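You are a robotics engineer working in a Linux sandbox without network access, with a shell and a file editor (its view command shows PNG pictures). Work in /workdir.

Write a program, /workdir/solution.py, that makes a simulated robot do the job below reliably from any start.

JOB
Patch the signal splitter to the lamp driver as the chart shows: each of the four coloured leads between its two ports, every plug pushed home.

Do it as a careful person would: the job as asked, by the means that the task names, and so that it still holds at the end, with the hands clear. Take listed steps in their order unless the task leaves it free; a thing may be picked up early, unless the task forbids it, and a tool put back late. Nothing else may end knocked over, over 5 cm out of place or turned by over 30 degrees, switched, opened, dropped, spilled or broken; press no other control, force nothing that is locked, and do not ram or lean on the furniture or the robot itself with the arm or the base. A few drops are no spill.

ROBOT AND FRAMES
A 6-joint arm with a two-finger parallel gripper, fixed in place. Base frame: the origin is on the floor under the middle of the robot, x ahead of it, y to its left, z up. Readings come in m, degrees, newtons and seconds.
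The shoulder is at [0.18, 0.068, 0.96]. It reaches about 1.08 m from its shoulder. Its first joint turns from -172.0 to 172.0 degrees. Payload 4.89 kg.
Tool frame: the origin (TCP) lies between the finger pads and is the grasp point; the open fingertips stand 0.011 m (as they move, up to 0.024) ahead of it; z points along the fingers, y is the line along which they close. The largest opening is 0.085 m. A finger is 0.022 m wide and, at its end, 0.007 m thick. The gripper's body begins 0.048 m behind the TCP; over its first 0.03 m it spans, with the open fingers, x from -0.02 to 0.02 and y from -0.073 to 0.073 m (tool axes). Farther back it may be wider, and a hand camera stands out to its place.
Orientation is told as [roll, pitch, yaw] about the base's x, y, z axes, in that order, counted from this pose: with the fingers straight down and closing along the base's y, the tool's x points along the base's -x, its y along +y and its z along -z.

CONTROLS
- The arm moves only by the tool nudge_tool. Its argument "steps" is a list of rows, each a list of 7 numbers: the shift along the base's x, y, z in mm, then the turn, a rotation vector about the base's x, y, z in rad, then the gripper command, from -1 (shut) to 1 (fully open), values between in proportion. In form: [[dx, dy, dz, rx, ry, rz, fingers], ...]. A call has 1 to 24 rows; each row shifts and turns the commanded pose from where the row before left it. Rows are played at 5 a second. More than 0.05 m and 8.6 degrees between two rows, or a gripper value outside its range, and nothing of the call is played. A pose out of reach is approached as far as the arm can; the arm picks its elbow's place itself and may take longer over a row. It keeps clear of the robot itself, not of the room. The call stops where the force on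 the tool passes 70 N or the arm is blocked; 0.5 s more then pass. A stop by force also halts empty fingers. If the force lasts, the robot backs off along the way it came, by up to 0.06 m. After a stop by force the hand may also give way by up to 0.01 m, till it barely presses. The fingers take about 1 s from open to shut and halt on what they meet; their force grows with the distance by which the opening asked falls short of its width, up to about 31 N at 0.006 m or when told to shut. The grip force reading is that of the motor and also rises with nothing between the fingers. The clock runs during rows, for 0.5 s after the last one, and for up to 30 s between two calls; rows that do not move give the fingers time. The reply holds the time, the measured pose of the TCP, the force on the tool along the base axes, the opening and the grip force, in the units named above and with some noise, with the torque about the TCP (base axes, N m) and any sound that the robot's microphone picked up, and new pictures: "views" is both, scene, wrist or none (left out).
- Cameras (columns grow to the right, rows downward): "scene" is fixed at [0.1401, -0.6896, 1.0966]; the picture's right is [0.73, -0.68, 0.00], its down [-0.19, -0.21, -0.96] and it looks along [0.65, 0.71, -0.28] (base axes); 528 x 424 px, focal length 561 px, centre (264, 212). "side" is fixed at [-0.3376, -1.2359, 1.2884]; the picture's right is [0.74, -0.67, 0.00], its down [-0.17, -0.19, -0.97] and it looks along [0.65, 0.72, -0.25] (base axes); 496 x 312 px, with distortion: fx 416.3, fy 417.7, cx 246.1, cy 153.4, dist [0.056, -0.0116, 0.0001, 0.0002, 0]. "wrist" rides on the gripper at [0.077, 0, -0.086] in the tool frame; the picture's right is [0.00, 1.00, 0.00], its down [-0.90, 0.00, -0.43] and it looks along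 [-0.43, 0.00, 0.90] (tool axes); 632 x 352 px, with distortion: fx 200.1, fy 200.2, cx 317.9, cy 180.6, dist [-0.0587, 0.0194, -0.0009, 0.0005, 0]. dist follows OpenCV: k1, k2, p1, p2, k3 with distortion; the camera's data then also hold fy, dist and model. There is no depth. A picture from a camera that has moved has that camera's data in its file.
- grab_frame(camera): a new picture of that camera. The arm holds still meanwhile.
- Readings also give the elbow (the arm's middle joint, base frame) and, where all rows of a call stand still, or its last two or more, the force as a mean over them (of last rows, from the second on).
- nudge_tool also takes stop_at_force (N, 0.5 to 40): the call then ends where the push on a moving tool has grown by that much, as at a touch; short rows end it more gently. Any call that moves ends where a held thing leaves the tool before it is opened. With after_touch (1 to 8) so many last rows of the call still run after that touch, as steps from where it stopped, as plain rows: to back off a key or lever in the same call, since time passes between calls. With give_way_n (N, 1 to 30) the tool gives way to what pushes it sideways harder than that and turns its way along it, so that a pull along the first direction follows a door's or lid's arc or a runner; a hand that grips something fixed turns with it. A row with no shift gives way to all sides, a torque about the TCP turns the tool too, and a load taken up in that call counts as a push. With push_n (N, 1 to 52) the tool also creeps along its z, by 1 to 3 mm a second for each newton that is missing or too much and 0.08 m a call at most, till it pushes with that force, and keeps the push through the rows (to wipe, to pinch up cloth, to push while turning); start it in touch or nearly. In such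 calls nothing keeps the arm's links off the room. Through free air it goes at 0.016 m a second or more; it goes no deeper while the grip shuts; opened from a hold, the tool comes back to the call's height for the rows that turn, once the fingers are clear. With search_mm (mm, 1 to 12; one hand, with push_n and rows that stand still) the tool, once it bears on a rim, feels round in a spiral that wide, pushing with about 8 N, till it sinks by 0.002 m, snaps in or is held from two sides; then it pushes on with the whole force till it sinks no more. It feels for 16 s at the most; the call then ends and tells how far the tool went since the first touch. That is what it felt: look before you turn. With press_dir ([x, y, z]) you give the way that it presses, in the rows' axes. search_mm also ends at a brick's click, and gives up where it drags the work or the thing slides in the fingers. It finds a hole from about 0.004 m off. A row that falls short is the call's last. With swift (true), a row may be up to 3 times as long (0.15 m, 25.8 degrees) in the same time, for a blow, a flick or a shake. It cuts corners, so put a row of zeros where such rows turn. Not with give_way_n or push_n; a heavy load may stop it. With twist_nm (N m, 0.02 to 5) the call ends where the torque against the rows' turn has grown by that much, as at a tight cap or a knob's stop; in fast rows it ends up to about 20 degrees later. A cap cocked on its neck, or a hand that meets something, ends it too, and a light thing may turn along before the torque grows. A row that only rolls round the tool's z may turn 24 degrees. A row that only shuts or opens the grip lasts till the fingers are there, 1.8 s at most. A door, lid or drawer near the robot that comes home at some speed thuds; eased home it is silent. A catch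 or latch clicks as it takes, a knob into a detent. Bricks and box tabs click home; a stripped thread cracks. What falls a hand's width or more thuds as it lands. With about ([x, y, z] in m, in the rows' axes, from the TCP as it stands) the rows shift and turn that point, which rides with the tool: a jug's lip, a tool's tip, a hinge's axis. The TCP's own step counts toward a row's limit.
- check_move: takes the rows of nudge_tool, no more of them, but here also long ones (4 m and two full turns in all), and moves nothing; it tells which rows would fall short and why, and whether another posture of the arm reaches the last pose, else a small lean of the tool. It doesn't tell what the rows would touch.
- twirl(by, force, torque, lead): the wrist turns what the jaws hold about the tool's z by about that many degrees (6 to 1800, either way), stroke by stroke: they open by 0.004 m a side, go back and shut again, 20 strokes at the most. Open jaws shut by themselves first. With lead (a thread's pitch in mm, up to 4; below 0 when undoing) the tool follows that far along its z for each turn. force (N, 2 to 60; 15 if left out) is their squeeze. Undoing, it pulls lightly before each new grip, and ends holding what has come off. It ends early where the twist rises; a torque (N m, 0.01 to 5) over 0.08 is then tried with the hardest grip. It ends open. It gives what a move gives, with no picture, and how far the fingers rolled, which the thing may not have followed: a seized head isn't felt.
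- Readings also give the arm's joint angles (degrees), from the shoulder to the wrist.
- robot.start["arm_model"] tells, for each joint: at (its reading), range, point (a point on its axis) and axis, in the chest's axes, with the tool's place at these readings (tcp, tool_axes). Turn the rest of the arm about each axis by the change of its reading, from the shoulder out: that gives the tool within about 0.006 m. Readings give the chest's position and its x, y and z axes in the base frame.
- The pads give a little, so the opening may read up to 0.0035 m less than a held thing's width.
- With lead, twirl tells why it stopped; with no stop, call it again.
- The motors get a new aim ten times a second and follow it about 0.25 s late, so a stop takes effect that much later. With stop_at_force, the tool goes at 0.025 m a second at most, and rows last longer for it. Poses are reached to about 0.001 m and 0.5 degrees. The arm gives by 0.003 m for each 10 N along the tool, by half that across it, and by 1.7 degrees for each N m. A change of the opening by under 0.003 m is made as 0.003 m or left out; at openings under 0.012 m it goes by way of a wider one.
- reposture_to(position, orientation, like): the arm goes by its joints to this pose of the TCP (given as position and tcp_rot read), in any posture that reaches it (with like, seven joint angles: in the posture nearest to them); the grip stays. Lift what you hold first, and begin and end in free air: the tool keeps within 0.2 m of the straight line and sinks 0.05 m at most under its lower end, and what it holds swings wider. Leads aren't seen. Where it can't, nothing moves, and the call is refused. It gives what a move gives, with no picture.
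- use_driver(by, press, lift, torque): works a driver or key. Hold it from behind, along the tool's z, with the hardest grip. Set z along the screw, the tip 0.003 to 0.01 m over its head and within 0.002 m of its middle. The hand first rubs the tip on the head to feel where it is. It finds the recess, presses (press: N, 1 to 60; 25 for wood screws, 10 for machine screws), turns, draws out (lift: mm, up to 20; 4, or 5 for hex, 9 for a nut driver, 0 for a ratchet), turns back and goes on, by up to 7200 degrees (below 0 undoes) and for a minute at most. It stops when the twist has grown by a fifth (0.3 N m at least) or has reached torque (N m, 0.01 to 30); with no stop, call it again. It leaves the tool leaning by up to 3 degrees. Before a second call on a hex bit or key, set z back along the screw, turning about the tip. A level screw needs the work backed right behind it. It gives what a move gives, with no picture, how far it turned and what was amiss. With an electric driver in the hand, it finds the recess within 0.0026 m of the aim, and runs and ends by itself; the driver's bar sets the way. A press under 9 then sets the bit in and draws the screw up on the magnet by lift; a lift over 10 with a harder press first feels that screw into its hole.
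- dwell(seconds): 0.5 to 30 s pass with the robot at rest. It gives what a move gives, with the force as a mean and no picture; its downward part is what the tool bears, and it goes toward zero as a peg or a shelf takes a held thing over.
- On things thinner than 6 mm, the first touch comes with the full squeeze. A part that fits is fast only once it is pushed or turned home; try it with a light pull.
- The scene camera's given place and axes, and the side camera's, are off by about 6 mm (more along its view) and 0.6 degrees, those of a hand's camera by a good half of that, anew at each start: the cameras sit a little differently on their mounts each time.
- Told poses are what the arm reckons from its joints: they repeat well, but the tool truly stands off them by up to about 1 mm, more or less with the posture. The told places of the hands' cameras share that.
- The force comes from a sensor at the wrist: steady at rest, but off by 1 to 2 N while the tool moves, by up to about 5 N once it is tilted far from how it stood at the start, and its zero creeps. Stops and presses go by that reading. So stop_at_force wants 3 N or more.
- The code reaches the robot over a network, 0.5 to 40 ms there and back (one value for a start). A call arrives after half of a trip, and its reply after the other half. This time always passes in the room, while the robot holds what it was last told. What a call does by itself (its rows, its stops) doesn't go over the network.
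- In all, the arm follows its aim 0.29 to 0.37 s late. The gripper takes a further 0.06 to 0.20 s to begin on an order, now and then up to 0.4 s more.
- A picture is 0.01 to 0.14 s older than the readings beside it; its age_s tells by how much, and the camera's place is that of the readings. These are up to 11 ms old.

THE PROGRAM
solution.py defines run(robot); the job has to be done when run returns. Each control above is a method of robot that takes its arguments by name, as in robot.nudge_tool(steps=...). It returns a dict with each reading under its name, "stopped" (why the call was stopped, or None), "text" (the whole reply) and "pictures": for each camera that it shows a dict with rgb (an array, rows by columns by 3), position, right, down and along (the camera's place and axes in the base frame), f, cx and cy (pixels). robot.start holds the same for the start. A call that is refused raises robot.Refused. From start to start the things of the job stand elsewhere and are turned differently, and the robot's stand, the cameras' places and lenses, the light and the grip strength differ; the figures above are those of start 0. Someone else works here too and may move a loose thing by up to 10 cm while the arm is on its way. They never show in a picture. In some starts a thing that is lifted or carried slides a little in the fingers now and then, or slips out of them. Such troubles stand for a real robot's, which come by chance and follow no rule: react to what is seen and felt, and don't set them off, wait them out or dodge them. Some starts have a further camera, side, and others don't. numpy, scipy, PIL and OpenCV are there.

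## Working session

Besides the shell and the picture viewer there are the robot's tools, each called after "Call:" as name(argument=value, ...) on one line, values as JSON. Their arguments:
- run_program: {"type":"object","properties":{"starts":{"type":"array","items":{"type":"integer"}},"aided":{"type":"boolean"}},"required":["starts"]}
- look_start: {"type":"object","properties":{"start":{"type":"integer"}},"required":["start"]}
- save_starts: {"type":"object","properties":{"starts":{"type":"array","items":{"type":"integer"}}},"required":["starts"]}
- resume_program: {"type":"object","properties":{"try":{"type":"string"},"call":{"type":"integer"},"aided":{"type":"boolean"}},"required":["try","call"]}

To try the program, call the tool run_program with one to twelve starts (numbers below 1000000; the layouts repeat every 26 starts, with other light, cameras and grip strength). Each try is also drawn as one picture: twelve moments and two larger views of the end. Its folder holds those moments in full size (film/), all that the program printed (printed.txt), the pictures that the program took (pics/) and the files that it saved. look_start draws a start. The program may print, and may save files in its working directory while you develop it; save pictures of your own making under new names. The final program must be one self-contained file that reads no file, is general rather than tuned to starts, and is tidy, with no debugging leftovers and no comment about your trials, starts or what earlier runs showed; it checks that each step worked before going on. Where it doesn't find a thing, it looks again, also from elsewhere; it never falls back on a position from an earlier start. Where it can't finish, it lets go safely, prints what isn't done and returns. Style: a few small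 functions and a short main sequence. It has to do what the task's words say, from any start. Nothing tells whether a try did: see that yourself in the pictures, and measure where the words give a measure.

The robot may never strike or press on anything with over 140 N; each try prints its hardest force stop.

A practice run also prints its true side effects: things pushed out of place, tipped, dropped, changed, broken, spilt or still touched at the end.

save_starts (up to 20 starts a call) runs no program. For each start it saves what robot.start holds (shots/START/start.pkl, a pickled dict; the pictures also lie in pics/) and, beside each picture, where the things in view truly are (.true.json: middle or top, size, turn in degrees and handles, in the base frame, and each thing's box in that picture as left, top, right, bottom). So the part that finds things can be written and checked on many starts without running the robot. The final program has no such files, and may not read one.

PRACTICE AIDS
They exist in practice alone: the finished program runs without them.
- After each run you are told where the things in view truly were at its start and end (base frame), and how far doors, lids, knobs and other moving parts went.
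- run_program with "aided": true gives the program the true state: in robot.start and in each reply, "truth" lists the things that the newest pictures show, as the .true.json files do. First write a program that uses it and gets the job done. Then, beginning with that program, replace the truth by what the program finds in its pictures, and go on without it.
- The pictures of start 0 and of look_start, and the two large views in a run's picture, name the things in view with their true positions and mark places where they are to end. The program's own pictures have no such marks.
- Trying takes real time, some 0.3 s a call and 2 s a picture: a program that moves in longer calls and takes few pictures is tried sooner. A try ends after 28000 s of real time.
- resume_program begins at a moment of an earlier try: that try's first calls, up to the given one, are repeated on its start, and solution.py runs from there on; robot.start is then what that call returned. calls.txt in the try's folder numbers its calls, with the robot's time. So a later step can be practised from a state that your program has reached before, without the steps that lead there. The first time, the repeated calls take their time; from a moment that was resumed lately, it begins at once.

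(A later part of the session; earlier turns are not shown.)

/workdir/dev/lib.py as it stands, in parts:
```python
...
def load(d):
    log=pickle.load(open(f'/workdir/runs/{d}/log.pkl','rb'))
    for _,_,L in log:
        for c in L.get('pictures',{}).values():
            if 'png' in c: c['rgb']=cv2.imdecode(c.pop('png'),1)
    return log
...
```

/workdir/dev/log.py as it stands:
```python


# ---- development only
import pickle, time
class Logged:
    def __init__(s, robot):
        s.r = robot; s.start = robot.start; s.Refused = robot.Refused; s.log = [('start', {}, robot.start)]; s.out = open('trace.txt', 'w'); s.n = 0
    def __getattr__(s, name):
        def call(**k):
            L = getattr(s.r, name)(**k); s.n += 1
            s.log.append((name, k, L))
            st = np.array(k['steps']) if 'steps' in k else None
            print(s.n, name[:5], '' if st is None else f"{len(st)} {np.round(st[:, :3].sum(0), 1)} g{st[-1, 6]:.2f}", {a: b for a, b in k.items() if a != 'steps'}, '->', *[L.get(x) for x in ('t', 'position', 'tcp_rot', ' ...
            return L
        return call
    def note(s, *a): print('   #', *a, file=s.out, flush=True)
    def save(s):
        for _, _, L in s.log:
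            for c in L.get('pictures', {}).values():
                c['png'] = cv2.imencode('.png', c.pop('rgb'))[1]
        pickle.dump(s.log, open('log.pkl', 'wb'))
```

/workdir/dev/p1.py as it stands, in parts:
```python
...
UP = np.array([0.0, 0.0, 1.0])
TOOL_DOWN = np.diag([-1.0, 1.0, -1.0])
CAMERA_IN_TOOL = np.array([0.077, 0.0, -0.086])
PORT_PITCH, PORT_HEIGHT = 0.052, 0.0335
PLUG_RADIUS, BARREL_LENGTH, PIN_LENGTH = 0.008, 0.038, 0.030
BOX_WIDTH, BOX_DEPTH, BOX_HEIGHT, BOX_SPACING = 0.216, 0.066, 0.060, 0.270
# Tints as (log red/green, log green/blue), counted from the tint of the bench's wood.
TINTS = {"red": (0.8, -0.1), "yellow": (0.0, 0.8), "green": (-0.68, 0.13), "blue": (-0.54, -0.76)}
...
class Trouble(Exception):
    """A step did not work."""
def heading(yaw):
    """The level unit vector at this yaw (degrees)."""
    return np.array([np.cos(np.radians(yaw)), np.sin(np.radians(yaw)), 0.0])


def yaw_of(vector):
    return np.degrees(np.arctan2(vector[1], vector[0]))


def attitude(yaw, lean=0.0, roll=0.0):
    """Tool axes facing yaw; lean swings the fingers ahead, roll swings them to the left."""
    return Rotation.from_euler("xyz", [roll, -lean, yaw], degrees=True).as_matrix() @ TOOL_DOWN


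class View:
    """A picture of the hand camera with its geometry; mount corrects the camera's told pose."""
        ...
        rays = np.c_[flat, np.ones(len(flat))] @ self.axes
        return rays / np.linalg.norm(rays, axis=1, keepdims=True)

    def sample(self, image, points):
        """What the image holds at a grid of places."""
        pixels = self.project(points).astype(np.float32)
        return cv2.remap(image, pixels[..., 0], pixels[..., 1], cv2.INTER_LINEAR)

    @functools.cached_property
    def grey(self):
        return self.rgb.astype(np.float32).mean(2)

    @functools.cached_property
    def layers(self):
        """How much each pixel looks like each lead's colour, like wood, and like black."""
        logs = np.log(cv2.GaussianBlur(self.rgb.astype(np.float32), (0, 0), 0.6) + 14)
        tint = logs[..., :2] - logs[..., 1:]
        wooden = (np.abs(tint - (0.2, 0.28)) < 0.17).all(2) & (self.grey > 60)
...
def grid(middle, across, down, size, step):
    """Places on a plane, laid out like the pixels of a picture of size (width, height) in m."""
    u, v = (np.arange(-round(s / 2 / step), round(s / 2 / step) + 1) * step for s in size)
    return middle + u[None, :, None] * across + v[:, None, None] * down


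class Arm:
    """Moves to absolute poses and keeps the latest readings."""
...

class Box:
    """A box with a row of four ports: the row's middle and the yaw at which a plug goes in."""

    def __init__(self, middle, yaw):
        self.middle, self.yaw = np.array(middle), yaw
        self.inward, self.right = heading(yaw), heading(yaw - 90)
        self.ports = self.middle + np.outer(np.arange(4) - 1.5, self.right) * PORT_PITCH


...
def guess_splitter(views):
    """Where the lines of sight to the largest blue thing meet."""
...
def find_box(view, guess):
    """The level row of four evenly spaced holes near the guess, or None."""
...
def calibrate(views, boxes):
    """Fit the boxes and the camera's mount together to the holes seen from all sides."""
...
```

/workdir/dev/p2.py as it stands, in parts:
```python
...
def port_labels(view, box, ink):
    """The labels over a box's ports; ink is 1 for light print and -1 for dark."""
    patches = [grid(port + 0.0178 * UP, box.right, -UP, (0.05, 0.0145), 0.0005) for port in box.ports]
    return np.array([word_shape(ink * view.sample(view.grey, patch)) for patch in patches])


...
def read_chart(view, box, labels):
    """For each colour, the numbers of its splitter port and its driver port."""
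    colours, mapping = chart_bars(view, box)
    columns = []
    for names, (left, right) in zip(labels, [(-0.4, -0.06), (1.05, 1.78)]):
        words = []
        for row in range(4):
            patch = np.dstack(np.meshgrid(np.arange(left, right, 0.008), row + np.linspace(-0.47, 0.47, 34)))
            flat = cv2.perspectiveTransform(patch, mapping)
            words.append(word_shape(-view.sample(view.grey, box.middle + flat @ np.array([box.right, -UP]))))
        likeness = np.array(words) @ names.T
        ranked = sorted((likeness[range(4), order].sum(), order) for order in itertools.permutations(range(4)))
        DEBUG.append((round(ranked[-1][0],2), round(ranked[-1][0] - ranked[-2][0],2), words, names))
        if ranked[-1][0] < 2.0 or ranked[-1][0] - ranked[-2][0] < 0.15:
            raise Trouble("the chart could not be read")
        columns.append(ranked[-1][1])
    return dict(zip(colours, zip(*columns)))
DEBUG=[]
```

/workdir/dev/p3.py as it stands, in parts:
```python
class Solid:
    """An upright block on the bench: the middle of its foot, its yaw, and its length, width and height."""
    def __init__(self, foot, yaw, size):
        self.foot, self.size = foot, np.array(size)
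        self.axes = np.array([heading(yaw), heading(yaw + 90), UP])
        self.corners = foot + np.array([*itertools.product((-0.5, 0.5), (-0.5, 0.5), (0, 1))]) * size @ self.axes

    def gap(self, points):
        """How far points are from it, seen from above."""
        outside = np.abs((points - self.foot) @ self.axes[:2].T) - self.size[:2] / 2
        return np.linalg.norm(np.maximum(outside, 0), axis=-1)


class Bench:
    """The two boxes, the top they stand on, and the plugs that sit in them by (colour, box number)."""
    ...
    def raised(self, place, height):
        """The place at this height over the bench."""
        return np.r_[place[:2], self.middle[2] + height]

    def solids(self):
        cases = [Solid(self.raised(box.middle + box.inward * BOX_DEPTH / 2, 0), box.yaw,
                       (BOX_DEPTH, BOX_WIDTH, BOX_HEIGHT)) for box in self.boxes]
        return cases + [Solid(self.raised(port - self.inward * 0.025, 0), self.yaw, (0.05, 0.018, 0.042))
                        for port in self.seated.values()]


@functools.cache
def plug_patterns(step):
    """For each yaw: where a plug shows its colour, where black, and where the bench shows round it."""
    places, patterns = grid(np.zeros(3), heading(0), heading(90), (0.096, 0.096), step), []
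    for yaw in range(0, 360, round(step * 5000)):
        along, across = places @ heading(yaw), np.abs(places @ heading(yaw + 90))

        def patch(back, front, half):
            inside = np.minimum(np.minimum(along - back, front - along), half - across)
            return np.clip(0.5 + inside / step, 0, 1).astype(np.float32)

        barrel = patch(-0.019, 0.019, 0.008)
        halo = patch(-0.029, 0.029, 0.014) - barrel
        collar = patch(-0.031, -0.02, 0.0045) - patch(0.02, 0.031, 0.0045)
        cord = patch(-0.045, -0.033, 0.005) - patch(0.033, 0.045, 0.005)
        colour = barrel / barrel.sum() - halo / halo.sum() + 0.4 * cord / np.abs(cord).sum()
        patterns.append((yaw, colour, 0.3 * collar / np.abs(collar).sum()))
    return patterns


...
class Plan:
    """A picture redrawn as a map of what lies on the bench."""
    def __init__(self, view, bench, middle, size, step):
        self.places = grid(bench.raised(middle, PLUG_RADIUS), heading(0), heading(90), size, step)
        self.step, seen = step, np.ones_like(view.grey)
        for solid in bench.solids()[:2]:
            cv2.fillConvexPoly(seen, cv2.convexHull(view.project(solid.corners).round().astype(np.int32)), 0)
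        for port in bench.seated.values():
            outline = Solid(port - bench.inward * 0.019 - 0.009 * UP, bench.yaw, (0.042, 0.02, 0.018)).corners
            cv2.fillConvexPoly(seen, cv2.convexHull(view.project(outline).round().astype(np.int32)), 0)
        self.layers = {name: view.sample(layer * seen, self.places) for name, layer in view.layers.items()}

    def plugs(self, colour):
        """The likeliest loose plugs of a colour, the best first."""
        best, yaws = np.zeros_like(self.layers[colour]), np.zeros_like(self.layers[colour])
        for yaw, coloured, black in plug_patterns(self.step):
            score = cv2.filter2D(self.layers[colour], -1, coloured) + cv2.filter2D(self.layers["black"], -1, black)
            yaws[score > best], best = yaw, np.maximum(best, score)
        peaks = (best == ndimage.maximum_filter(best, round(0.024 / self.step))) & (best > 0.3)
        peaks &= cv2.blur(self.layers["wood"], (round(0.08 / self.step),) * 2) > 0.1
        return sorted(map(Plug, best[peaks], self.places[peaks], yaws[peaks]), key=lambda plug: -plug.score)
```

```bash
cd /workdir && cat > m.py <<'EOF'
import pickle,json,glob,numpy as np
np.set_printoptions(precision=3,suppress=True,linewidth=200)
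S=pickle.load(open('shots/0/start.pkl','rb'))
print(S['arm_model']); print([k for k in S])
for s in range(26):
    S=pickle.load(open(f'shots/{s}/start.pkl','rb'))
    T=[]
    for f in glob.glob(f'shots/{s}/pics/*.true.json'):
        j=json.load(open(f)); T+= j if isinstance(j,list) else j.get('things',[])
    m=S['arm_model']; j0=(m['joints'] if isinstance(m,dict) else m)[0]
    sh=np.array(S['chest position'])+np.array(j0['point'])
    far=max((np.linalg.norm((np.array(t['centre'])-sh)[:2]),t['name'],t['centre']) for t in T if 'plug' in t['name'])
    near=min((np.linalg.norm((np.array(t['centre'])-sh)[:2]),t['name']) for t in T if 'plug' in t['name'])
    d=[t['centre'] for t in T if 'driver' in t['name']][:1]
    print(s,sh,np.array(S['chest axes'])[0],np.array(S['position']),'far',round(far[0],3),far[2],'near',round(near[0],3),d)
EOF
python3 m.py
```

```text
{'at': [-60.4, -4.73, 0.0, 109.63, 104.93, 89.96, -60.47], 'range': [[-170.0, 170.0], [-95.0, 112.0], [0.0, 0.0], [2.0, 164.0], [-66.0, 273.0], [-170.0, 170.0], [-175.0, 175.0]], 'point': [[0.06, 0.0, 0.0], [0.18, 0.0682, 0.0], [0.18, 0.0682, 0.0], [0.0488, 0.0339, 0.4236], [0.2359, -0.2954, 0.3227], [0.3463, -0.2327, 0.3227], [0.3958, -0.3197, 0.2228]], 'axis': [[0.0, 0.0, 1.0], [0.8695, 0.4939, 0.0], [0.0, 0.0, 0.0], [0.8695, 0.4939, 0.0], [-0.8695, -0.4939, 0.0], [-0.4939, 0.8695, -0.0005], [0.0009, -0.0001, -1.0]], 'slides': [False, False, False, False, False, False, False], 'tcp': [0.3959, -0.3197, 0.0807], 'tool_axes': [[-1.0, -0.0012, -0.0009], [-0.0012, 1.0, -0.0001], [0.0009, -0.0001, -1.0]]}
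['stopped', 'text', 't', 'position', 'tcp_rot', 'ft_force', 'moment', 'grip_width', 'gripper_force', 'joint angles', 'elbow', 'chest position', 'chest axes', 'pictures', 'arm_model']Traceback (most recent call last):
  File "/workdir/m.py", line 10, in <module>
    m=S['arm_model']; j0=(m['joints'] if isinstance(m,dict) else m)[0]
                          ~^^^^^^^^^^
KeyError: 'joints'
```

```bash
cd /workdir && sed -i "s/m=S\['arm_model'\]; j0=.*/m=S['arm_model']/; s/np.array(j0\['point'\])/np.array(m['point'][0])/; /^print(S/d" m.py && python3 m.py
```

```text
0 [0.06 0.   0.96] [1. 0. 0.] [ 0.396 -0.32   1.041] far 0.849 [0.873, 0.243, 0.728] near 0.622 []
1 [ 0.06 -0.    0.96] [1. 0. 0.] [ 0.497 -0.38   0.998] far 0.792 [0.732, 0.419, 0.728] near 0.493 []
2 [0.06 0.   0.96] [ 1. -0.  0.] [0.508 0.069 1.068] far 0.877 [0.842, 0.396, 0.728] near 0.617 []
3 [ 0.06 -0.    0.96] [ 1. -0.  0.] [ 0.534 -0.169  1.019] far 0.867 [0.772, -0.495, 0.728] near 0.589 []
4 [ 0.06 -0.    0.96] [ 1. -0.  0.] [ 0.488 -0.208  1.053] far 0.827 [0.842, -0.268, 0.728] near 0.623 []
5 [0.06 0.   0.96] [ 1. -0.  0.] [0.532 0.174 1.004] far 0.767 [0.628, -0.516, 0.728] near 0.485 []
6 [0.06 0.   0.96] [ 1. -0.  0.] [ 0.508 -0.191  1.014] far 0.878 [0.86, 0.363, 0.728] near 0.603 []
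7 [0.06 0.   0.96] [1. 0. 0.] [0.516 0.271 1.071] far 0.844 [0.795, -0.415, 0.728] near 0.58 []
8 [0.06 0.   0.96] [1. 0. 0.] [ 0.457 -0.266  1.005] far 0.81 [0.766, 0.398, 0.728] near 0.629 []
9 [0.06 0.   0.96] [1. 0. 0.] [ 0.529 -0.013  1.024] far 0.821 [0.769, -0.413, 0.728] near 0.564 []
10 [0.06 0.   0.96] [1. 0. 0.] [ 0.379 -0.277  1.003] far 0.78 [0.708, -0.434, 0.728] near 0.47 []
11 [0.06 0.   0.96] [ 1. -0.  0.] [0.639 0.069 1.024] far 0.832 [0.804, 0.373, 0.728] near 0.623 []
12 [0.06 0.   0.96] [1. 0. 0.] [ 0.439 -0.327  0.996] far 0.948 [0.899, -0.442, 0.728] near 0.639 []
13 [0.06 0.   0.96] [ 1. -0.  0.] [0.525 0.198 1.066] far 0.847 [0.797, -0.417, 0.728] near 0.551 []
14 [0.06 0.   0.96] [ 1. -0.  0.] [0.572 0.073 1.026] far 0.796 [0.693, -0.482, 0.728] near 0.51 []
15 [ 0.06 -0.    0.96] [1. 0. 0.] [ 0.555 -0.     0.998] far 0.924 [0.863, -0.457, 0.728] near 0.639 []
16 [ 0.06 -0.    0.96] [1. 0. 0.] [0.573 0.045 1.061] far 0.811 [0.828, 0.26, 0.728] near 0.539 []
17 [0.06 0.   0.96] [ 1. -0.  0.] [0.534 0.17  1.085] far 0.913 [0.888, -0.385, 0.728] near 0.668 []
18 [0.06 0.   0.96] [ 1. -0.  0.] [ 0.602 -0.185  1.034] far 0.784 [0.744, -0.384, 0.728] near 0.539 []
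19 [0.06 0.   0.96] [1. 0. 0.] [0.559 0.039 1.02 ] far 0.777 [0.758, -0.341, 0.728] near 0.517 []
20 [ 0.06 -0.    0.96] [ 1. -0.  0.] [ 0.342 -0.34   0.997] far 0.853 [0.771, -0.471, 0.728] near 0.534 []
21 [0.06 0.   0.96] [ 1. -0.  0.] [0.544 0.122 0.986] far 0.927 [0.866, 0.458, 0.728] near 0.655 []
22 [0.06 0.   0.96] [ 1. -0.  0.] [0.603 0.077 0.982] far 0.831 [0.75, 0.464, 0.728] near 0.573 []
23 [0.06 0.   0.96] [1. 0. 0.] [ 0.503 -0.126  1.032] far 0.797 [0.781, 0.34, 0.728] near 0.595 []
24 [0.06 0.   0.96] [1. 0. 0.] [ 0.39  -0.415  1.036] far 0.765 [0.762, 0.303, 0.728] near 0.568 []
25 [0.06 0.   0.96] [1. 0. 0.] [0.534 0.258 1.04 ] far 0.893 [0.907, 0.282, 0.728] near 0.652 []
```

```bash
cd /workdir && tail -32 runs/006_start0/calls.txt | cut -c1-220; tail -32 runs/006_start0/printed.txt | cut -c1-200
```

```text
31 47.0 s nudge_tool
32 48.1 s nudge_tool
33 50.0 s nudge_tool
34 51.1 s nudge_tool
35 52.2 s nudge_tool
36 53.3 s nudge_tool
37 55.0 s nudge_tool
38 56.1 s nudge_tool
39 57.2 s nudge_tool
40 58.3 s nudge_tool
41 60.2 s nudge_tool
42 61.3 s nudge_tool
43 62.4 s nudge_tool
44 63.5 s nudge_tool
45 65.3 s nudge_tool
46 66.4 s nudge_tool
47 67.5 s nudge_tool
48 68.6 s nudge_tool
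49 70.3 s nudge_tool
50 71.5 s nudge_tool
51 72.5 s nudge_tool
52 73.6 s nudge_tool
53 75.3 s nudge_tool
54 76.5 s nudge_tool
55 77.5 s nudge_tool
56 78.6 s nudge_tool
57 80.4 s nudge_tool
58 81.5 s nudge_tool
59 82.6 s nudge_tool
60 83.7 s nudge_tool
61 85.5 s nudge_tool
62 86.6 s nudge_tool
([0.83, -0.159, 0.756], -90.0, 93)
back 61.3 [0.8123, -0.1595, 0.7744] [0.0, -0.2, 0.1] F [0.5, 0.1, -0.4] M [0.01, 0.07, -0.02] 0.0156 30.8 None rt 3.0
to 62.4 [0.8122, -0.1577, 0.7662] [0.0, -0.2, 0.1] F [0.0, -0.2, 0.2] M [0.05, 0.01, 0.01] 0.0156 30.7 None rt 2.1
to 63.5 [0.8115, -0.1583, 0.7661] [0.0, -0.2, 0.1] F [0.0, 0.0, 0.4] M [0.03, 0.01, -0.01] 0.0156 30.7 None rt 2.4
([0.823, -0.159, 0.748], -90.0, 93)
poke 0 -4 65.3 [0.8184, -0.1584, 0.7656] [0.0, -0.1, 0.1] F [-0.5, 0.0, -0.5] M [0.03, 0.05, 0.0] 0.0156 31.2 stopped in row 6: the force on the tool changed by as much as was asked; the commanded pos
([0.83, -0.159, 0.748], -90.0, 93)
back 66.4 [0.8117, -0.1587, 0.7663] [0.0, -0.2, 0.1] F [0.4, 0.1, -0.1] M [0.02, 0.05, 0.0] 0.0156 30.4 None rt 3.1
to 67.5 [0.8124, -0.1581, 0.7743] [0.0, -0.2, 0.1] F [0.1, 0.1, -1.0] M [-0.01, 0.03, -0.02] 0.0156 30.6 None rt 2.3
to 68.6 [0.8116, -0.159, 0.7751] [0.0, -0.2, 0.1] F [0.1, -0.1, -1.0] M [0.03, 0.02, -0.03] 0.0156 31.1 None rt 2.4
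([0.823, -0.159, 0.758], -90.0, 93)
poke 0 5 70.3 [0.8187, -0.1589, 0.7752] [0.0, -0.1, 0.1] F [-0.6, 0.0, -0.5] M [0.01, 0.03, -0.01] 0.0156 31.3 stopped in row 6: the force on the tool changed by as much as was asked; the commanded po
([0.83, -0.16, 0.757], -90.0, 93)
back 71.5 [0.8124, -0.1587, 0.775] [0.0, -0.2, 0.1] F [0.6, -0.3, -0.5] M [0.06, 0.07, -0.03] 0.0156 31.1 None rt 2.4
to 72.5 [0.8111, -0.1582, 0.7654] [0.0, -0.2, 0.1] F [0.0, 0.1, 0.2] M [-0.02, 0.02, 0.0] 0.0156 30.6 None rt 2.3
to 73.6 [0.812, -0.1592, 0.7652] [0.0, -0.2, 0.1] F [0.5, -0.1, -0.2] M [0.03, 0.08, -0.01] 0.0156 30.8 None rt 2.0
([0.823, -0.16, 0.748], -90.0, 93)
poke 0 -5 75.3 [0.8186, -0.1588, 0.7647] [0.0, -0.2, 0.1] F [-1.1, -0.2, -0.5] M [0.05, -0.02, 0.0] 0.0156 30.9 stopped in row 6: the force on the tool changed by as much as was asked; the commanded p
([0.83, -0.159, 0.747], -90.0, 93)
back 76.5 [0.8119, -0.1592, 0.7647] [0.0, -0.2, 0.1] F [0.6, -0.1, -0.2] M [0.01, 0.09, -0.01] 0.0156 30.8 None rt 2.9
to 77.5 [0.812, -0.1576, 0.7766] [0.0, -0.2, 0.1] F [0.5, -0.4, -0.9] M [0.06, 0.07, -0.03] 0.0156 30.7 None rt 2.8
to 78.6 [0.812, -0.1591, 0.7765] [0.0, -0.2, 0.1] F [0.3, -0.3, -0.7] M [0.05, 0.04, -0.01] 0.0156 30.3 None rt 2.2
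([0.824, -0.16, 0.759], -90.0, 93)
poke 0 6.5 80.4 [0.8184, -0.1592, 0.7767] [0.0, -0.1, 0.0] F [-1.4, 0.3, 0.0] M [-0.02, 0.01, -0.01] 0.0156 31.3 stopped in row 6: the force on the tool changed by as much as was asked; the commanded 
([0.83, -0.16, 0.759], -90.0, 93)
back 81.5 [0.8127, -0.1591, 0.7762] [-0.1, 0.0, 0.0] F [0.9, -0.2, -0.3] M [0.04, 0.12, -0.01] 0.0156 31.1 None rt 2.7
to 82.6 [0.8116, -0.158, 0.7641] [-0.1, 0.0, 0.0] F [0.2, -0.4, 0.1] M [0.06, 0.04, -0.04] 0.0156 31.5 None rt 2.5
to 83.7 [0.812, -0.1594, 0.7633] [-0.1, 0.0, 0.0] F [0.4, -0.1, 0.1] M [0.01, 0.08, -0.04] 0.0156 30.7 None rt 2.8
([0.823, -0.16, 0.746], -90.0, 93)
poke 0 -6.5 85.5 [0.8184, -0.1591, 0.7629] [-0.1, 0.0, 0.0] F [-0.7, -0.5, -0.6] M [0.08, 0.05, -0.03] 0.0156 30.8 stopped in row 7: the force on the tool changed by as much as was asked; the commande
([0.83, -0.16, 0.745], -90.0, 93)
back 86.6 [0.8126, -0.1586, 0.7639] [-0.1, 0.0, 0.0] F [0.6, 0.0, -0.3] M [0.01, 0.08, 0.0] 0.0156 30.8 None rt 2.4
```

```bash
cd /workdir && tail -22 runs/005_start0/printed.txt | cut -c1-200; cat dev/base.py | head -60
```

```text
[([0.75, 0.264, 0.728], -21.0, 90), ([0.86, -0.159, 0.754], -90.0, 91)]
out 75.2 [0.8586, -0.1584, 0.7701] [-0.2, 0.8, 0.0] F [-5.1, -0.8, -0.7] M [0.06, 0.44, 0.0] 0.0156 30.8 None rt 1.8
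out 76.5 [0.8585, -0.1584, 0.7701] [-0.3, 0.6, 0.0] F [-1.3, -2.9, -2.2] M [0.05, 0.36, -0.02] 0.0156 30.8 None rt 2.2
[([0.75, 0.264, 0.728], -21.0, 90), ([0.86, -0.159, 0.754], -90.0, 91)]
out 77.8 [0.8584, -0.1584, 0.7701] [-0.3, 0.2, 0.0] F [5.5, -1.7, -3.5] M [0.04, 0.25, -0.02] 0.0156 31.1 None rt 1.5
out 79.1 [0.8583, -0.1583, 0.7702] [-0.4, -0.2, 0.0] F [11.3, -2.8, -5.2] M [-0.02, 0.1, -0.04] 0.0156 30.8 None rt 1.9
[([0.75, 0.264, 0.728], -21.0, 90), ([0.86, -0.159, 0.754], -90.0, 91)]
out 80.4 [0.8585, -0.1583, 0.7703] [-0.4, -0.5, 0.0] F [16.3, -3.4, -6.1] M [-0.01, 0.01, -0.06] 0.0156 30.4 None rt 1.4
out 81.7 [0.8553, -0.158, 0.7703] [-0.4, -0.6, -0.1] F [17.2, -3.0, -5.3] M [-0.04, 0.06, -0.06] 0.0156 30.7 None rt 2.9
[([0.75, 0.264, 0.728], -21.0, 90), ([0.857, -0.159, 0.754], -90.0, 91)]
out 83.0 [0.8541, -0.1581, 0.7702] [-0.4, -0.6, -0.1] F [16.7, -3.0, -5.9] M [-0.05, 0.04, -0.08] 0.0156 30.9 None rt 2.4
out 84.3 [0.8517, -0.1581, 0.7702] [-0.3, -0.6, 0.0] F [15.8, -1.9, -6.0] M [0.04, 0.04, -0.04] 0.0156 30.8 None rt 2.6
[([0.75, 0.264, 0.728], -21.0, 90), ([0.854, -0.159, 0.754], -90.0, 91)]
out 85.6 [0.8496, -0.1585, 0.77] [-0.3, -0.6, 0.0] F [15.7, -1.9, -5.7] M [0.01, 0.03, -0.06] 0.0156 30.8 None rt 2.7
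out 86.8 [0.8449, -0.1582, 0.7704] [-0.3, -0.2, -0.1] F [5.4, -1.7, -4.1] M [0.01, 0.1, -0.07] 0.0156 31.0 None rt 3.0
[([0.751, 0.264, 0.728], -21.0, 90), ([0.846, -0.159, 0.754], -90.0, 90)]
out 88.1 [0.8426, -0.1583, 0.7704] [-0.3, -0.2, -0.1] F [5.9, -1.6, -4.1] M [0.0, 0.18, -0.07] 0.0156 31.3 None rt 2.2
out 89.4 [0.8398, -0.1581, 0.7705] [-0.3, -0.1, -0.1] F [3.1, -2.0, -2.6] M [0.0, 0.17, -0.1] 0.0156 31.1 None rt 2.9
[([0.751, 0.264, 0.728], -21.0, 90), ([0.841, -0.159, 0.754], -90.0, 90)]
out 90.7 [0.837, -0.1584, 0.7708] [-0.3, 0.0, 0.0] F [2.0, -0.6, -2.4] M [0.02, 0.2, -0.01] 0.0156 30.7 None rt 1.9
out 92.0 [0.835, -0.1579, 0.7708] [-0.3, 0.0, -0.1] F [2.3, -2.1, -2.9] M [-0.02, 0.18, -0.1] 0.0156 31.0 None rt 2.8
[([0.751, 0.264, 0.728], -21.0, 90), ([0.837, -0.159, 0.754], -90.0, 90)]
import numpy as np, cv2, pickle, time
from scipy.spatial.transform import Rotation as Rot
R0=np.diag([-1.,1,-1])
def ori(yaw=0,lean=0):
    return Rot.from_euler('z',yaw,degrees=True).as_matrix()@Rot.from_euler('y',-lean,degrees=True).as_matrix()@R0
class Arm:
    def __init__(s,robot):
        s.r=robot; s.last=robot.start; s.grip=1.0; s.log=[]
    @property
    def p(s): return np.array(s.last['position'])
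    @property
    def R(s): return Rot.from_euler('xyz',s.last['tcp_rot'],degrees=True).as_matrix()@R0
    def call(s,rows,tag='',**k):
        t=time.time()
        s.last=s.r.nudge_tool(steps=[[float(x) for x in r] for r in rows],**k)
        L=s.last
        print(tag,L['t'],L['position'],L['tcp_rot'],'F',L['ft_force'],'M',L['moment'],L['grip_width'],L['gripper_force'],L['stopped'],'rt %.1f'%(time.time()-t))
        if L.get('pictures'):
            s.log.append((tag,{k:v for k,v in L.items()}))
        return L
    def move(s,p,R=None,step=40,ang=7,tag='',hold=0,**k):
        R=s.R if R is None else R
        d=(np.array(p)-s.p)*1000; w=Rot.from_matrix(R@s.R.T).as_rotvec()
        n=int(max(1,np.ceil(np.linalg.norm(d)/step),np.ceil(np.degrees(np.linalg.norm(w))/ang)))
        rows=[[*(d/n),*(w/n),s.grip]]*n+[[0]*6+[s.grip]]*hold
        while len(rows)>24:
            s.call(rows[:24],tag); rows=rows[24:]
        return s.call(rows,tag,**k)
    def fingers(s,w,**k):
        s.grip=max(-1,w/0.0425-1)
        return s.call([[0]*6+[s.grip]]*3,'grip',**k)
    def save(s): pickle.dump(s.log,open('log.pkl','wb'))
```

```bash
cd /workdir && python3 - <<'EOF'
s=open('dev/p1.py').read()
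s=s.replace('''    return Rotation.from_euler("xyz", [roll, -lean, yaw], degrees=True).as_matrix() @ TOOL_DOWN


class View''','''    return Rotation.from_euler("yxz", [-lean, roll, yaw], degrees=True).as_matrix() @ TOOL_DOWN


class View''')
s=s.replace('''CAMERA_IN_TOOL = np.array([0.077, 0.0, -0.086])
''','''CAMERA_IN_TOOL = np.array([0.077, 0.0, -0.086])
TIP_LENGTH, WRIST_LENGTH, WRIST_REACH = 0.024, 0.242, 0.905
FULL_OPENING, PLUG_OPENING = 0.085, 0.026
''')
a=s.index('class Arm:'); b=s.index('class Box:')
s=s[:a]+'''class Arm:
    """Moves to absolute poses and keeps the latest readings."""

    def __init__(self, robot):
        self.robot, self.reply = robot, robot.start
        self.opening, self.mount = FULL_OPENING, np.zeros(6)
        self.pivot = robot.start["chest position"] + np.dot(robot.start["arm_model"]["point"][0],
                                                            robot.start["chest axes"])

    @property
    def place(self):
        return np.array(self.reply["position"])

    @property
    def axes(self):
        return Rotation.from_euler("xyz", self.reply["tcp_rot"], degrees=True).as_matrix() @ TOOL_DOWN

    def overreach(self, place, axes):
        """The level shift by which a pose lies beyond the arm's reach."""
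        out = (place - WRIST_LENGTH * axes[:, 2] - self.pivot) * (1, 1, 0)
        return out * max(0.0, 1 - WRIST_REACH / np.linalg.norm(out))

    def play(self, rows, **options):
        """Play rows of shift (m) and turn (rad); false if they were stopped."""
        fingers = 2 * self.opening / FULL_OPENING - 1
        steps = [[*(1000 * float(v) for v in r[:3]), *map(float, r[3:]), fingers] for r in rows]
        while steps:
            now, steps = steps[:24], steps[24:]
            extra = {k: v for k, v in options.items() if k != "views" or not steps}
            self.reply = self.robot.nudge_tool(steps=now, **extra)
            if self.reply["stopped"]:
                return False
        return True

    def shift(self, by, turn=np.zeros(3), step=0.04, rest=0, **options):
        count = int(max(np.linalg.norm(by) / step, np.linalg.norm(turn) / 0.14)) + 1
        return self.play([np.r_[by, turn] / count] * count + [np.zeros(6)] * rest, **options)

    def move(self, place, axes=None, **options):
        """Go straight to a pose, turning the way round that the wrist allows."""
        axes = self.axes if axes is None else axes
        start, goal = (yaw_of(p - self.pivot) + (yaw_of(a[:, 1]) - yaw_of(p - self.pivot) + 90) % 360 - 180
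                       for p, a in ((self.place, self.axes), (place, axes)))
        if abs(goal - start) > 150:
            self.move((self.place + place) / 2, attitude((start + goal) / 2))
        return self.shift(place - self.place, Rotation.from_matrix(axes @ self.axes.T).as_rotvec(), **options)

    def fingers(self, opening):
        """Open or shut the fingers, and tell the width that they have then."""
        self.opening = opening
        self.play([np.zeros(6)] * 3)
        return self.reply["grip_width"]

    def view(self):
        picture = self.reply.get("pictures", {}).get("wrist")
        return View(picture or self.robot.grab_frame(camera="wrist")["pictures"]["wrist"], self.mount)

    def look(self, target, distance, yaw, slope):
        """A picture of the target, taken facing yaw and slope degrees off straight down."""
        axes = attitude(self.turnable(target, yaw), slope - 12)
        sight = heading(yaw) * np.sin(np.radians(slope)) - UP * np.cos(np.radians(slope))
        place = target - distance * sight - axes @ CAMERA_IN_TOOL
        self.move(place - self.overreach(place, axes), axes, rest=2, views="wrist")
        return self.view()

    def turnable(self, place, yaw):
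        """The nearest yaw that the wrist can take at a place."""
        bearing = yaw_of(place - self.pivot)
        return bearing + np.clip((yaw - bearing + 180) % 360 - 180, -168, 168)


'''+s[b:]
open('dev/p1.py','w').write(s)

s=open('dev/p2.py').read()
s=s.replace("        DEBUG.append((round(ranked[-1][0],2), round(ranked[-1][0] - ranked[-2][0],2), words, names))\n","").replace("DEBUG=[]\n","").replace("DEBUG=[]","")
s+='''

def find_boxes(arm, attempt):
    """Find and measure both boxes; gives them with the labels of their ports."""
    ahead, aside, height = OVERVIEWS[attempt]
    views = []
    for y in sorted((aside - 0.1, aside + 0.1), key=lambda y: abs(y - arm.place[1])):
        arm.move(arm.pivot + (ahead, y, height), attitude(0, 35), rest=2, views="wrist")
        views.append(arm.view())
    guess, boxes, views = guess_splitter(views), [], []
    for name in ("splitter", "driver"):
        views.append(arm.look(guess.middle, 0.25, guess.yaw, 58))
        boxes.append(find_box(views[-1], guess))
        if boxes[-1] is None:
            raise Trouble(f"the ports of the {name} were not found")
        guess = Box(boxes[0].middle + boxes[0].right * BOX_SPACING, boxes[0].yaw)
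    close = []
    for box, side in zip(boxes[::-1], (1, -1)):
        views.append(arm.look(box.middle, 0.24, box.yaw + 40 * side, 50))
        views.append(arm.look(box.middle, 0.20, box.yaw, 70))
        close.insert(0, views[-1])
        arm.move(box.middle - 0.07 * box.inward + 0.07 * UP, attitude(box.yaw, 10), rest=2, views="wrist")
        views += [arm.view(), arm.look(box.middle, 0.24, box.yaw - 40 * side, 50)]
    boxes, arm.mount = calibrate(views, boxes)
    return boxes, [port_labels(View(view.picture, arm.mount), box, ink)
                   for view, box, ink in zip(close, boxes, (1, -1))]


def survey(arm):
    """The bench, and the port that each (colour, box number) is to be plugged into."""
    for attempt in range(len(OVERVIEWS)):
        try:
            boxes, labels = find_boxes(arm, attempt)
            bench = Bench(boxes)
            place = bench.middle - 0.2 * bench.inward - OVERVIEWS[attempt][1] * bench.right + 0.33 * UP
            arm.move(place, attitude(bench.yaw, 55), rest=2, views="wrist")
            chart = read_chart(arm.view(), boxes[0], labels)
            return bench, {(colour, side): boxes[side].ports[chart[colour][side]] for colour in chart for side in (0, 1)}
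        except Trouble as trouble:
            print(f"Looking again: {trouble}.")
    raise Trouble("the boxes and the chart could not be made out")
'''
open('dev/p2.py','w').write(s)
s=open('dev/p1.py').read()
s=s.replace('''# Tints as''','''# Places for a first look, as (ahead, to the left, up) from the arm's first joint.
OVERVIEWS = [(0.49, 0.0, 0.06), (0.44, 0.08, 0.12), (0.52, -0.08, 0.04), (0.36, 0.0, 0.16)]
# Tints as''')
open('dev/p1.py','w').write(s)

s=open('dev/p3.py').read()
s=s.replace('''        """How far points are from it, seen from above."""
        outside = np.abs((points - self.foot) @ self.axes[:2].T) - self.size[:2] / 2
''','''        """How far points are from it."""
        outside = np.abs((points - self.corners.mean(0)) @ self.axes.T) - self.size / 2
''').replace("self.foot, self.size = foot, np.array(size)","self.size = np.array(size)")
a=s.index('    def solids'); b=s.index('@functools.cache\n')
s=s[:a]+'''    def solids(self):
        """The boxes and the seated plugs."""
        cases = [Solid(self.raised(box.middle + box.inward * BOX_DEPTH / 2, 0), box.yaw,
                       (BOX_DEPTH, BOX_WIDTH, BOX_HEIGHT)) for box in self.boxes]
        return cases + [Solid(port - self.inward * 0.024 - 0.009 * UP, self.yaw, (0.052, 0.02, 0.018))
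                        for port in self.seated.values()]

    def clearance(self, points):
        """How far points keep from the solids and from the room behind the boxes, where the chart stands."""
        behind = Solid(self.middle + self.inward * 0.255, self.yaw, (0.4, 0.66, 0.33))
        return min(solid.gap(points).min() for solid in self.solids() + [behind])


'''+s[b:]
s=s.replace('''        for solid in bench.solids()[:2]:''','''        for solid in bench.solids():''')
a=s.index('        for port in bench.seated.values():\n            outline'); b=s.index('        self.layers = {name: view.sample')
s=s[:a]+s[b:]
s=s.replace('''        colour = barrel / barrel.sum() - halo / halo.sum() + 0.4 * cord / np.abs(cord).sum()
        patterns.append((yaw, colour, 0.3 * collar / np.abs(collar).sum()))''','''        patterns.append((yaw, barrel / barrel.sum() - halo / halo.sum(),
                         0.3 * cord / np.abs(cord).sum(), 0.3 * collar / np.abs(collar).sum()))''')
s=s.replace('''"""For each yaw: where a plug shows its colour, where black, and where the bench shows round it."""''','''"""For each yaw, the patterns of a plug's barrel, its cord and its black collar."""''')
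a=s.index('        best, yaws = np.zeros_like'); b=s.index('            yaws[score > best]')
s=s[:a]+'''        disc = cv2.getStructuringElement(cv2.MORPH_ELLIPSE, (round(0.0045 / self.step) * 2 + 1,) * 2)
        layers = cv2.morphologyEx(self.layers[colour], cv2.MORPH_OPEN, disc), self.layers[colour], self.layers["black"]
        best, yaws = np.zeros(layers[0].shape), np.zeros(layers[0].shape)
        for yaw, *patterns in plug_patterns(self.step):
            score = sum(cv2.filter2D(layer, -1, pattern) for layer, pattern in zip(layers, patterns))
'''+s[b:]
s+='''
    def litter(self, colour, middle, yaw, size):
        """The area (square mm) that the other leads cover within a rectangle."""
        cells = (grid(middle, heading(yaw), heading(yaw + 90), size, 0.001) - self.places[0, 0]) / self.step
        others = sum(self.layers[name] for name in TINTS if name != colour)
        return ndimage.map_coordinates(others, [cells[..., 1], cells[..., 0]], order=1).sum()
'''
open('dev/p3.py','w').write(s)
EOF
cat > dev/p4.py <<'EOF'


def hand_outline(opening):
    """Points on the hull of the hand and its camera, in the tool frame."""
    tiers, heights = [0, 0.02, 0.04, 0.05, 0.06, 0.1, 0.12, 0.26], np.r_[0:0.08:0.004, 0.08:0.26:0.02]
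    half_x = np.interp(heights, tiers, [0.011, 0.012, 0.0195, 0.0195, 0.0195, 0.03, 0.045, 0.05])
    half_y = np.interp(heights, tiers, [0.007, 0.012, 0.022, 0.035, 0.039, 0.04, 0.04, 0.04]) + opening / 2
    rim = [(a, b) for a in np.linspace(-1, 1, 5) for b in np.linspace(-1, 1, 7)]
    hand = [(a * x, b * y, TIP_LENGTH - h) for h, x, y in zip(heights, half_x, half_y) for a, b in rim]
    return np.vstack([hand, [CAMERA_IN_TOOL + (0.022 * a, 0.045 * b, 0.01) for a, b in rim]])


Grasp = collections.namedtuple("Grasp", "cost place axes lean")


def plan_grasp(arm, bench, plan, colour, plug):
    """The best pose from which to take a plug by its barrel, or None if the hand has no room."""
    outline, yaw, options = hand_outline(PLUG_OPENING), arm.turnable(plug.place, plug.yaw), []
    for lean, roll, back in itertools.product((8, 0, 18), (0, 8, -8, 15, -15), (0.004, -0.002, 0.009)):
        axes, middle = attitude(yaw, lean, roll), plug.place - back * heading(plug.yaw)
        litter = plan.litter(colour, middle, yaw, (0.026, 0.044))
        hull = outline @ axes.T
        lowest = 0.0058 if litter > 15 else 0.0015
        place = middle + axes[:, 2] * (lowest - PLUG_RADIUS - hull[:, 2].min()) / axes[2, 2]
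        crossing = plan.litter(colour, middle, yaw, (0.026, 0.016))
        cost = abs(lean - 8) / 20 + abs(roll) / 8 + abs(back - 0.004) * 60 + litter / 100 + crossing / 10
        depth = TIP_LENGTH - (middle - place) @ axes[:, 2]
        if depth > 0 and not arm.overreach(place, axes).any() and bench.clearance(place + hull) > 0.003:
            options.append(Grasp(cost, place, axes, lean))
    return min(options, key=lambda grasp: grasp.cost, default=None)


def scan(arm, bench):
    """For each colour, the loose plugs on the bench, each with the grasp that seems best from afar."""
    arm.opening, found = FULL_OPENING, {colour: [] for colour in TINTS}
    for side in sorted((-0.2, 0.2), key=lambda side: -side * (arm.place - bench.middle) @ bench.right):
        middle = bench.middle - 0.13 * bench.inward
        view = arm.look(middle + side * bench.right, 0.38, bench.yaw, 12)
        plan = Plan(view, bench, middle + side * bench.right, (0.56, 0.96), 0.002)
        for colour in TINTS:
            found[colour] += [(plug, plan) for plug in plan.plugs(colour)[:3]]
    loose = {}
    for colour, sightings in found.items():
        kept, wanted = [], sum((colour, side) not in bench.seated for side in (0, 1))
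        for plug, plan in sorted(sightings, key=lambda sighting: -sighting[0].score):
            if len(kept) < wanted and all(np.linalg.norm(plug.place - other.place) > 0.04 for other, _ in kept):
                kept.append((plug, plan_grasp(arm, bench, plan, colour, plug)))
        loose[colour] = sorted(kept, key=lambda item: item[0].place @ bench.right)
    return loose


def choose(arm, bench, loose, failures):
    """The plug to take next and its box: begun leads first, then those near the boxes and easy to take."""
    options = []
    for colour, plugs in loose.items():
        sides = [side for side in (0, 1) if (colour, side) not in bench.seated]
        if len(plugs) == 1 and len(sides) == 2:
            sides = [int((plugs[0][0].place - bench.middle) @ bench.right > 0)]
        for (plug, grasp), side in zip(plugs, sides):
            distance = np.mean([(bench.middle - other.place) @ bench.inward for other, _ in plugs])
            cost = 20 * distance - 6 * ((colour, 1 - side) in bench.seated) + (grasp.cost if grasp else 12)
            cost += 3 * failures[colour, side] - 2 * np.linalg.norm(plug.place - arm.pivot)
            options.append((cost, (colour, side), plug))
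    if not options:
        raise Trouble("no loose plug is in view")
    NOTE('choose', [(round(o[0], 1), o[1]) for o in options])
    return min(options, key=lambda option: option[0])[1:]


def inspect(arm, bench, colour, plug):
    """Look at a plug from close by, following it if it has moved; gives it with the map round it."""
    for _ in range(3):
        view = arm.look(plug.place, 0.2, plug.yaw, 20)
        plan = Plan(view, bench, plug.place, (0.36, 0.36), 0.001)
        plugs = plan.plugs(colour)
        if not plugs:
            break
        old, plug = plug, max(plugs, key=lambda other: other.score - 2 * np.linalg.norm(other.place - plug.place))
        if np.linalg.norm(plug.place - old.place) < 0.02 and abs((plug.yaw - old.yaw + 180) % 360 - 180) < 25:
            return plug, plan
    raise Trouble(f"the {colour} plug is no longer where it was")


def pick_up(arm, bench, plug, grasp):
    """Take a plug and lift it; gives the middle of its barrel in the tool frame."""
    arm.opening = PLUG_OPENING
    arm.move(bench.raised(grasp.place, CARRY_HEIGHT), grasp.axes, rest=4)
    arm.move(grasp.place, grasp.axes, step=0.005, stop_at_force=6)
    if arm.place[2] - grasp.place[2] > 0.0045:
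        raise Trouble("the fingers met something on the way down")
    if not 0.0135 < arm.fingers(0.0) < 0.018:
        raise Trouble("the fingers did not close on a plug")
    held = (plug.place - arm.place) @ arm.axes * (1, 0, 1)
    if not arm.move(bench.raised(arm.place, CARRY_HEIGHT), step=0.015, views='wrist'):
        raise Trouble("the plug did not come up")
    return held


def find_hole(arm, box, touch, axes):
    """Feel for the hole with the pin, starting from the pose at which the pin should meet the port."""
    for right, up in FEEL_PATTERN:
        spot = touch + right * box.right + up * UP
        arm.move(spot - 0.008 * box.inward, axes, step=0.01, rest=1, **({} if right or up else dict(views='wrist')))
        arm.move(spot + 0.016 * box.inward, step=0.002, stop_at_force=7)
        NOTE('poke', right, up, np.round((arm.place - touch) * 1000, 1))
        if arm.reply["grip_width"] < 0.012:
            raise Trouble("the plug was lost")
        if (arm.place - touch) @ box.inward > 0.006:
            return
        arm.shift(-0.006 * box.inward)
    raise Trouble("the pin did not find the hole")


def push_home(arm, box, home):
    """Push in short steps till the plug snaps in or the hand has passed home; true if it snapped."""
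    arm.shift(box.inward * ((home - arm.place) @ box.inward), step=0.004)
    for _ in range(12):
        if "snap" in str(arm.reply.get("heard")) or (arm.place - home) @ box.inward > 0.005:
            break
        arm.shift(0.002 * box.inward)
    snapped = "snap" in str(arm.reply.get("heard"))
    NOTE('push', snapped, np.round((arm.place - home) * 1000, 1), arm.reply['ft_force'])
    arm.shift(box.inward * 0.0003 * (arm.reply["ft_force"] @ box.inward), rest=1)
    return snapped


def plug_in(arm, bench, box, port, held, lean):
    """Carry the held plug to its port and push it home."""
    axes = attitude(box.yaw, lean)
    home = port - box.inward * BARREL_LENGTH / 2 - axes @ held
    touch = home - PIN_LENGTH * box.inward
    above = bench.raised(touch - 0.014 * box.inward, CARRY_HEIGHT)
    for place in (arm.place - arm.overreach(arm.place, axes), above):
        if not arm.move(place, axes, step=0.025) or arm.reply["grip_width"] < 0.012:
            raise Trouble("the plug was lost on the way")
    arm.move(touch - 0.014 * box.inward, axes, step=0.005, stop_at_force=8)
    find_hole(arm, box, touch, axes)
    if not push_home(arm, box, home):
        raise Trouble("the plug did not snap in")


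def let_go(arm, bench):
    """Open the fingers a little and rise clear of everything on the bench."""
    if arm.opening < PLUG_OPENING:
        arm.fingers(PLUG_OPENING)
    arm.move(bench.raised(arm.place, max(CARRY_HEIGHT, arm.place[2] - bench.middle[2])), step=0.02, views='wrist')


def patch(arm, bench, ports):
    failures = collections.Counter()
    while len(bench.seated) < len(ports) and sum(failures.values()) < 6:
        end = None
        try:
            end, plug = choose(arm, bench, scan(arm, bench), failures)
            plug, plan = inspect(arm, bench, end[0], plug)
            grasp = plan_grasp(arm, bench, plan, end[0], plug)
            NOTE('TAKE', end, plug, grasp and (grasp.cost, grasp.lean))
            if grasp is None:
                raise Trouble("there is no room for the hand")
            held = pick_up(arm, bench, plug, grasp)
            NOTE('held', held)
            plug_in(arm, bench, bench.boxes[end[1]], ports[end], held, grasp.lean)
            bench.seated[end] = ports[end]
        except Trouble as trouble:
            NOTE('TROUBLE', end, trouble)
            print(f"Trying again: {trouble}.")
            failures[end] += 1
        let_go(arm, bench)


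def run(robot):
    arm = Arm(robot)
    bench, ports = survey(arm)
    patch(arm, bench, ports)
    arm.look(bench.middle - 0.1 * bench.inward, 0.35, bench.yaw, 20)
    print(len(bench.seated), 'seated')
EOF
sed -i 's/^FULL_OPENING, PLUG_OPENING = 0.085, 0.026/FULL_OPENING, PLUG_OPENING = 0.085, 0.026\nCARRY_HEIGHT = 0.105\nFEEL_PATTERN = 0.001 * np.array([(0, 0), (0, -3.5), (0, 3.5), (0, -7), (0, 7), (3, -1.7), (-3, -1.7), (3, 1.7), (-3, 1.7)])/' dev/p1.py
cat >> dev/log.py <<'EOF'
_run = run
def run(robot):
    global NOTE
    np.set_printoptions(precision=4, suppress=True, linewidth=200, legacy='1.25')
    robot = Logged(robot); NOTE = robot.note
    try: _run(robot)
    finally: robot.save()
EOF
cat > build.sh <<'EOF'
#!/bin/sh
cat dev/p1.py dev/p2.py dev/p3.py dev/p4.py dev/log.py > solution.py && python3 -m py_compile solution.py
EOF
chmod +x build.sh; ./build.sh; python3 -c "import numpy; print(numpy.__version__)"; python3 -m pyflakes solution.py 2>&1 | head
```

```text
2.3.5
python3.13: No module named pyflakes
```

```bash
cd /workdir && python3 - <<'EOF'
s=open('dev/p4.py').read()
s=s.replace('''        cost = abs(lean - 8) / 20 + abs(roll) / 8 + abs(back - 0.004) * 60 + litter / 100 + crossing / 10
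        depth = TIP_LENGTH - (middle - place) @ axes[:, 2]
''','''        depth = TIP_LENGTH - (middle - place) @ axes[:, 2]
        cost = abs(lean - 8) / 20 + abs(roll) / 8 + abs(back - 0.004) * 60 + litter / 100 + crossing / 10
        cost += 400 * max(0.0, 0.004 - depth)
''')
open('dev/p4.py','w').write(s)
EOF
./build.sh
```

```text
(no output)
```

Call:
run_program(starts=[0,4], aided=true)

```text
start 0: the program ran to its end; ended at 345 s after 139 calls; force stops 0; side effects: none; picture: runs/008_start0/film.png
truly, at the start (base frame, m): blue patch lead middle [0.659, -0.098, 0.723]; blue plug middle [0.656, 0.177, 0.728], turned 1.0 degrees; blue plug middle [0.662, -0.373, 0.728], turned -179.0 degrees; red patch lead middle [0.702, 0.051, 0.723]; red plug middle [0.712, 0.326, 0.728], turned -2.0 degrees; red plug middle [0.691, -0.224, 0.728], turned 178.0 degrees; green patch lead middle [0.735, -0.102, 0.723]; green plug middle [0.732, 0.173, 0.728], turned 1.0 degrees; green plug middle [0.738, -0.377, 0.728], turned -179.0 degrees; yellow patch lead middle [0.845, -0.03, 0.723]; yellow plug middle [0.873, 0.243, 0.728], turned -6.0 degrees; yellow plug middle [0.817, -0.304, 0.728], turned 174.0 degrees
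truly, at the end (base frame, m): blue patch lead middle [0.645, -0.097, 0.723]; blue plug middle [0.656, 0.176, 0.728], turned -10.0 degrees; blue plug middle [0.661, -0.371, 0.728], turned -179.0 degrees; red patch lead middle [0.702, 0.051, 0.723]; red plug middle [0.713, 0.325, 0.728], turned -2.0 degrees; red plug middle [0.691, -0.224, 0.728], turned 178.0 degrees; green patch lead middle [0.71, -0.087, 0.743]; green plug middle [0.856, 0.007, 0.754], turned -91.0 degrees; green plug middle [0.859, -0.159, 0.754], turned -90.0 degrees; yellow patch lead middle [0.802, -0.005, 0.752]; yellow plug middle [0.859, 0.111, 0.754], turned -89.0 degrees; yellow plug middle [0.857, -0.107, 0.754], turned -90.0 degrees; patch chart middle [1.104, -0.013, 0.877], turned -98.0 degrees
Trying again: the plug did not snap in.
Trying again: the plug did not come up.
Trying again: the plug did not come up.
Trying again: the plug did not snap in.
Trying again: the plug was lost on the way.
Trying again: the fingers met something on the way down.
2 seated

start 4: the program ran to its end; ended at 409 s after 173 calls; force stops 0; side effects: none; picture: runs/008_start4/film.png
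truly, at the start (base frame, m): blue patch lead middle [0.647, -0.119, 0.723]; blue plug middle [0.663, 0.156, 0.728], turned -3.0 degrees; blue plug middle [0.631, -0.394, 0.728], turned 177.0 degrees; red patch lead middle [0.701, -0.025, 0.723]; red plug middle [0.705, 0.25, 0.728], turned -1.0 degrees; red plug middle [0.697, -0.3, 0.728], turned 179.0 degrees; green patch lead middle [0.735, -0.071, 0.723]; green plug middle [0.74, 0.204, 0.728], turned -1.0 degrees; green plug middle [0.731, -0.346, 0.728], turned 179.0 degrees; yellow patch lead middle [0.815, 0.005, 0.723]; yellow plug middle [0.787, 0.279, 0.728], turned 6.0 degrees; yellow plug middle [0.842, -0.268, 0.728], turned -174.0 degrees
truly, at the end (base frame, m): blue patch lead middle [0.732, -0.156, 0.74]; blue plug middle [0.859, 0.009, 0.754], turned -90.0 degrees; blue plug middle [0.86, -0.313, 0.754], turned -90.0 degrees; red patch lead middle [0.749, -0.078, 0.733]; red plug middle [0.859, 0.113, 0.754], turned -90.0 degrees; red plug middle [0.86, -0.261, 0.754], turned -90.0 degrees; green patch lead middle [0.712, -0.126, 0.735]; green plug middle [0.859, -0.043, 0.754], turned -90.0 degrees; green plug middle [0.859, -0.209, 0.754], turned -90.0 degrees; yellow patch lead middle [0.717, -0.044, 0.735]; yellow plug middle [0.859, 0.061, 0.754], turned -90.0 degrees; yellow plug middle [0.86, -0.157, 0.754], turned -90.0 degrees; patch chart middle [1.074, -0.122, 0.877], turned -93.0 degrees
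8 seated
```

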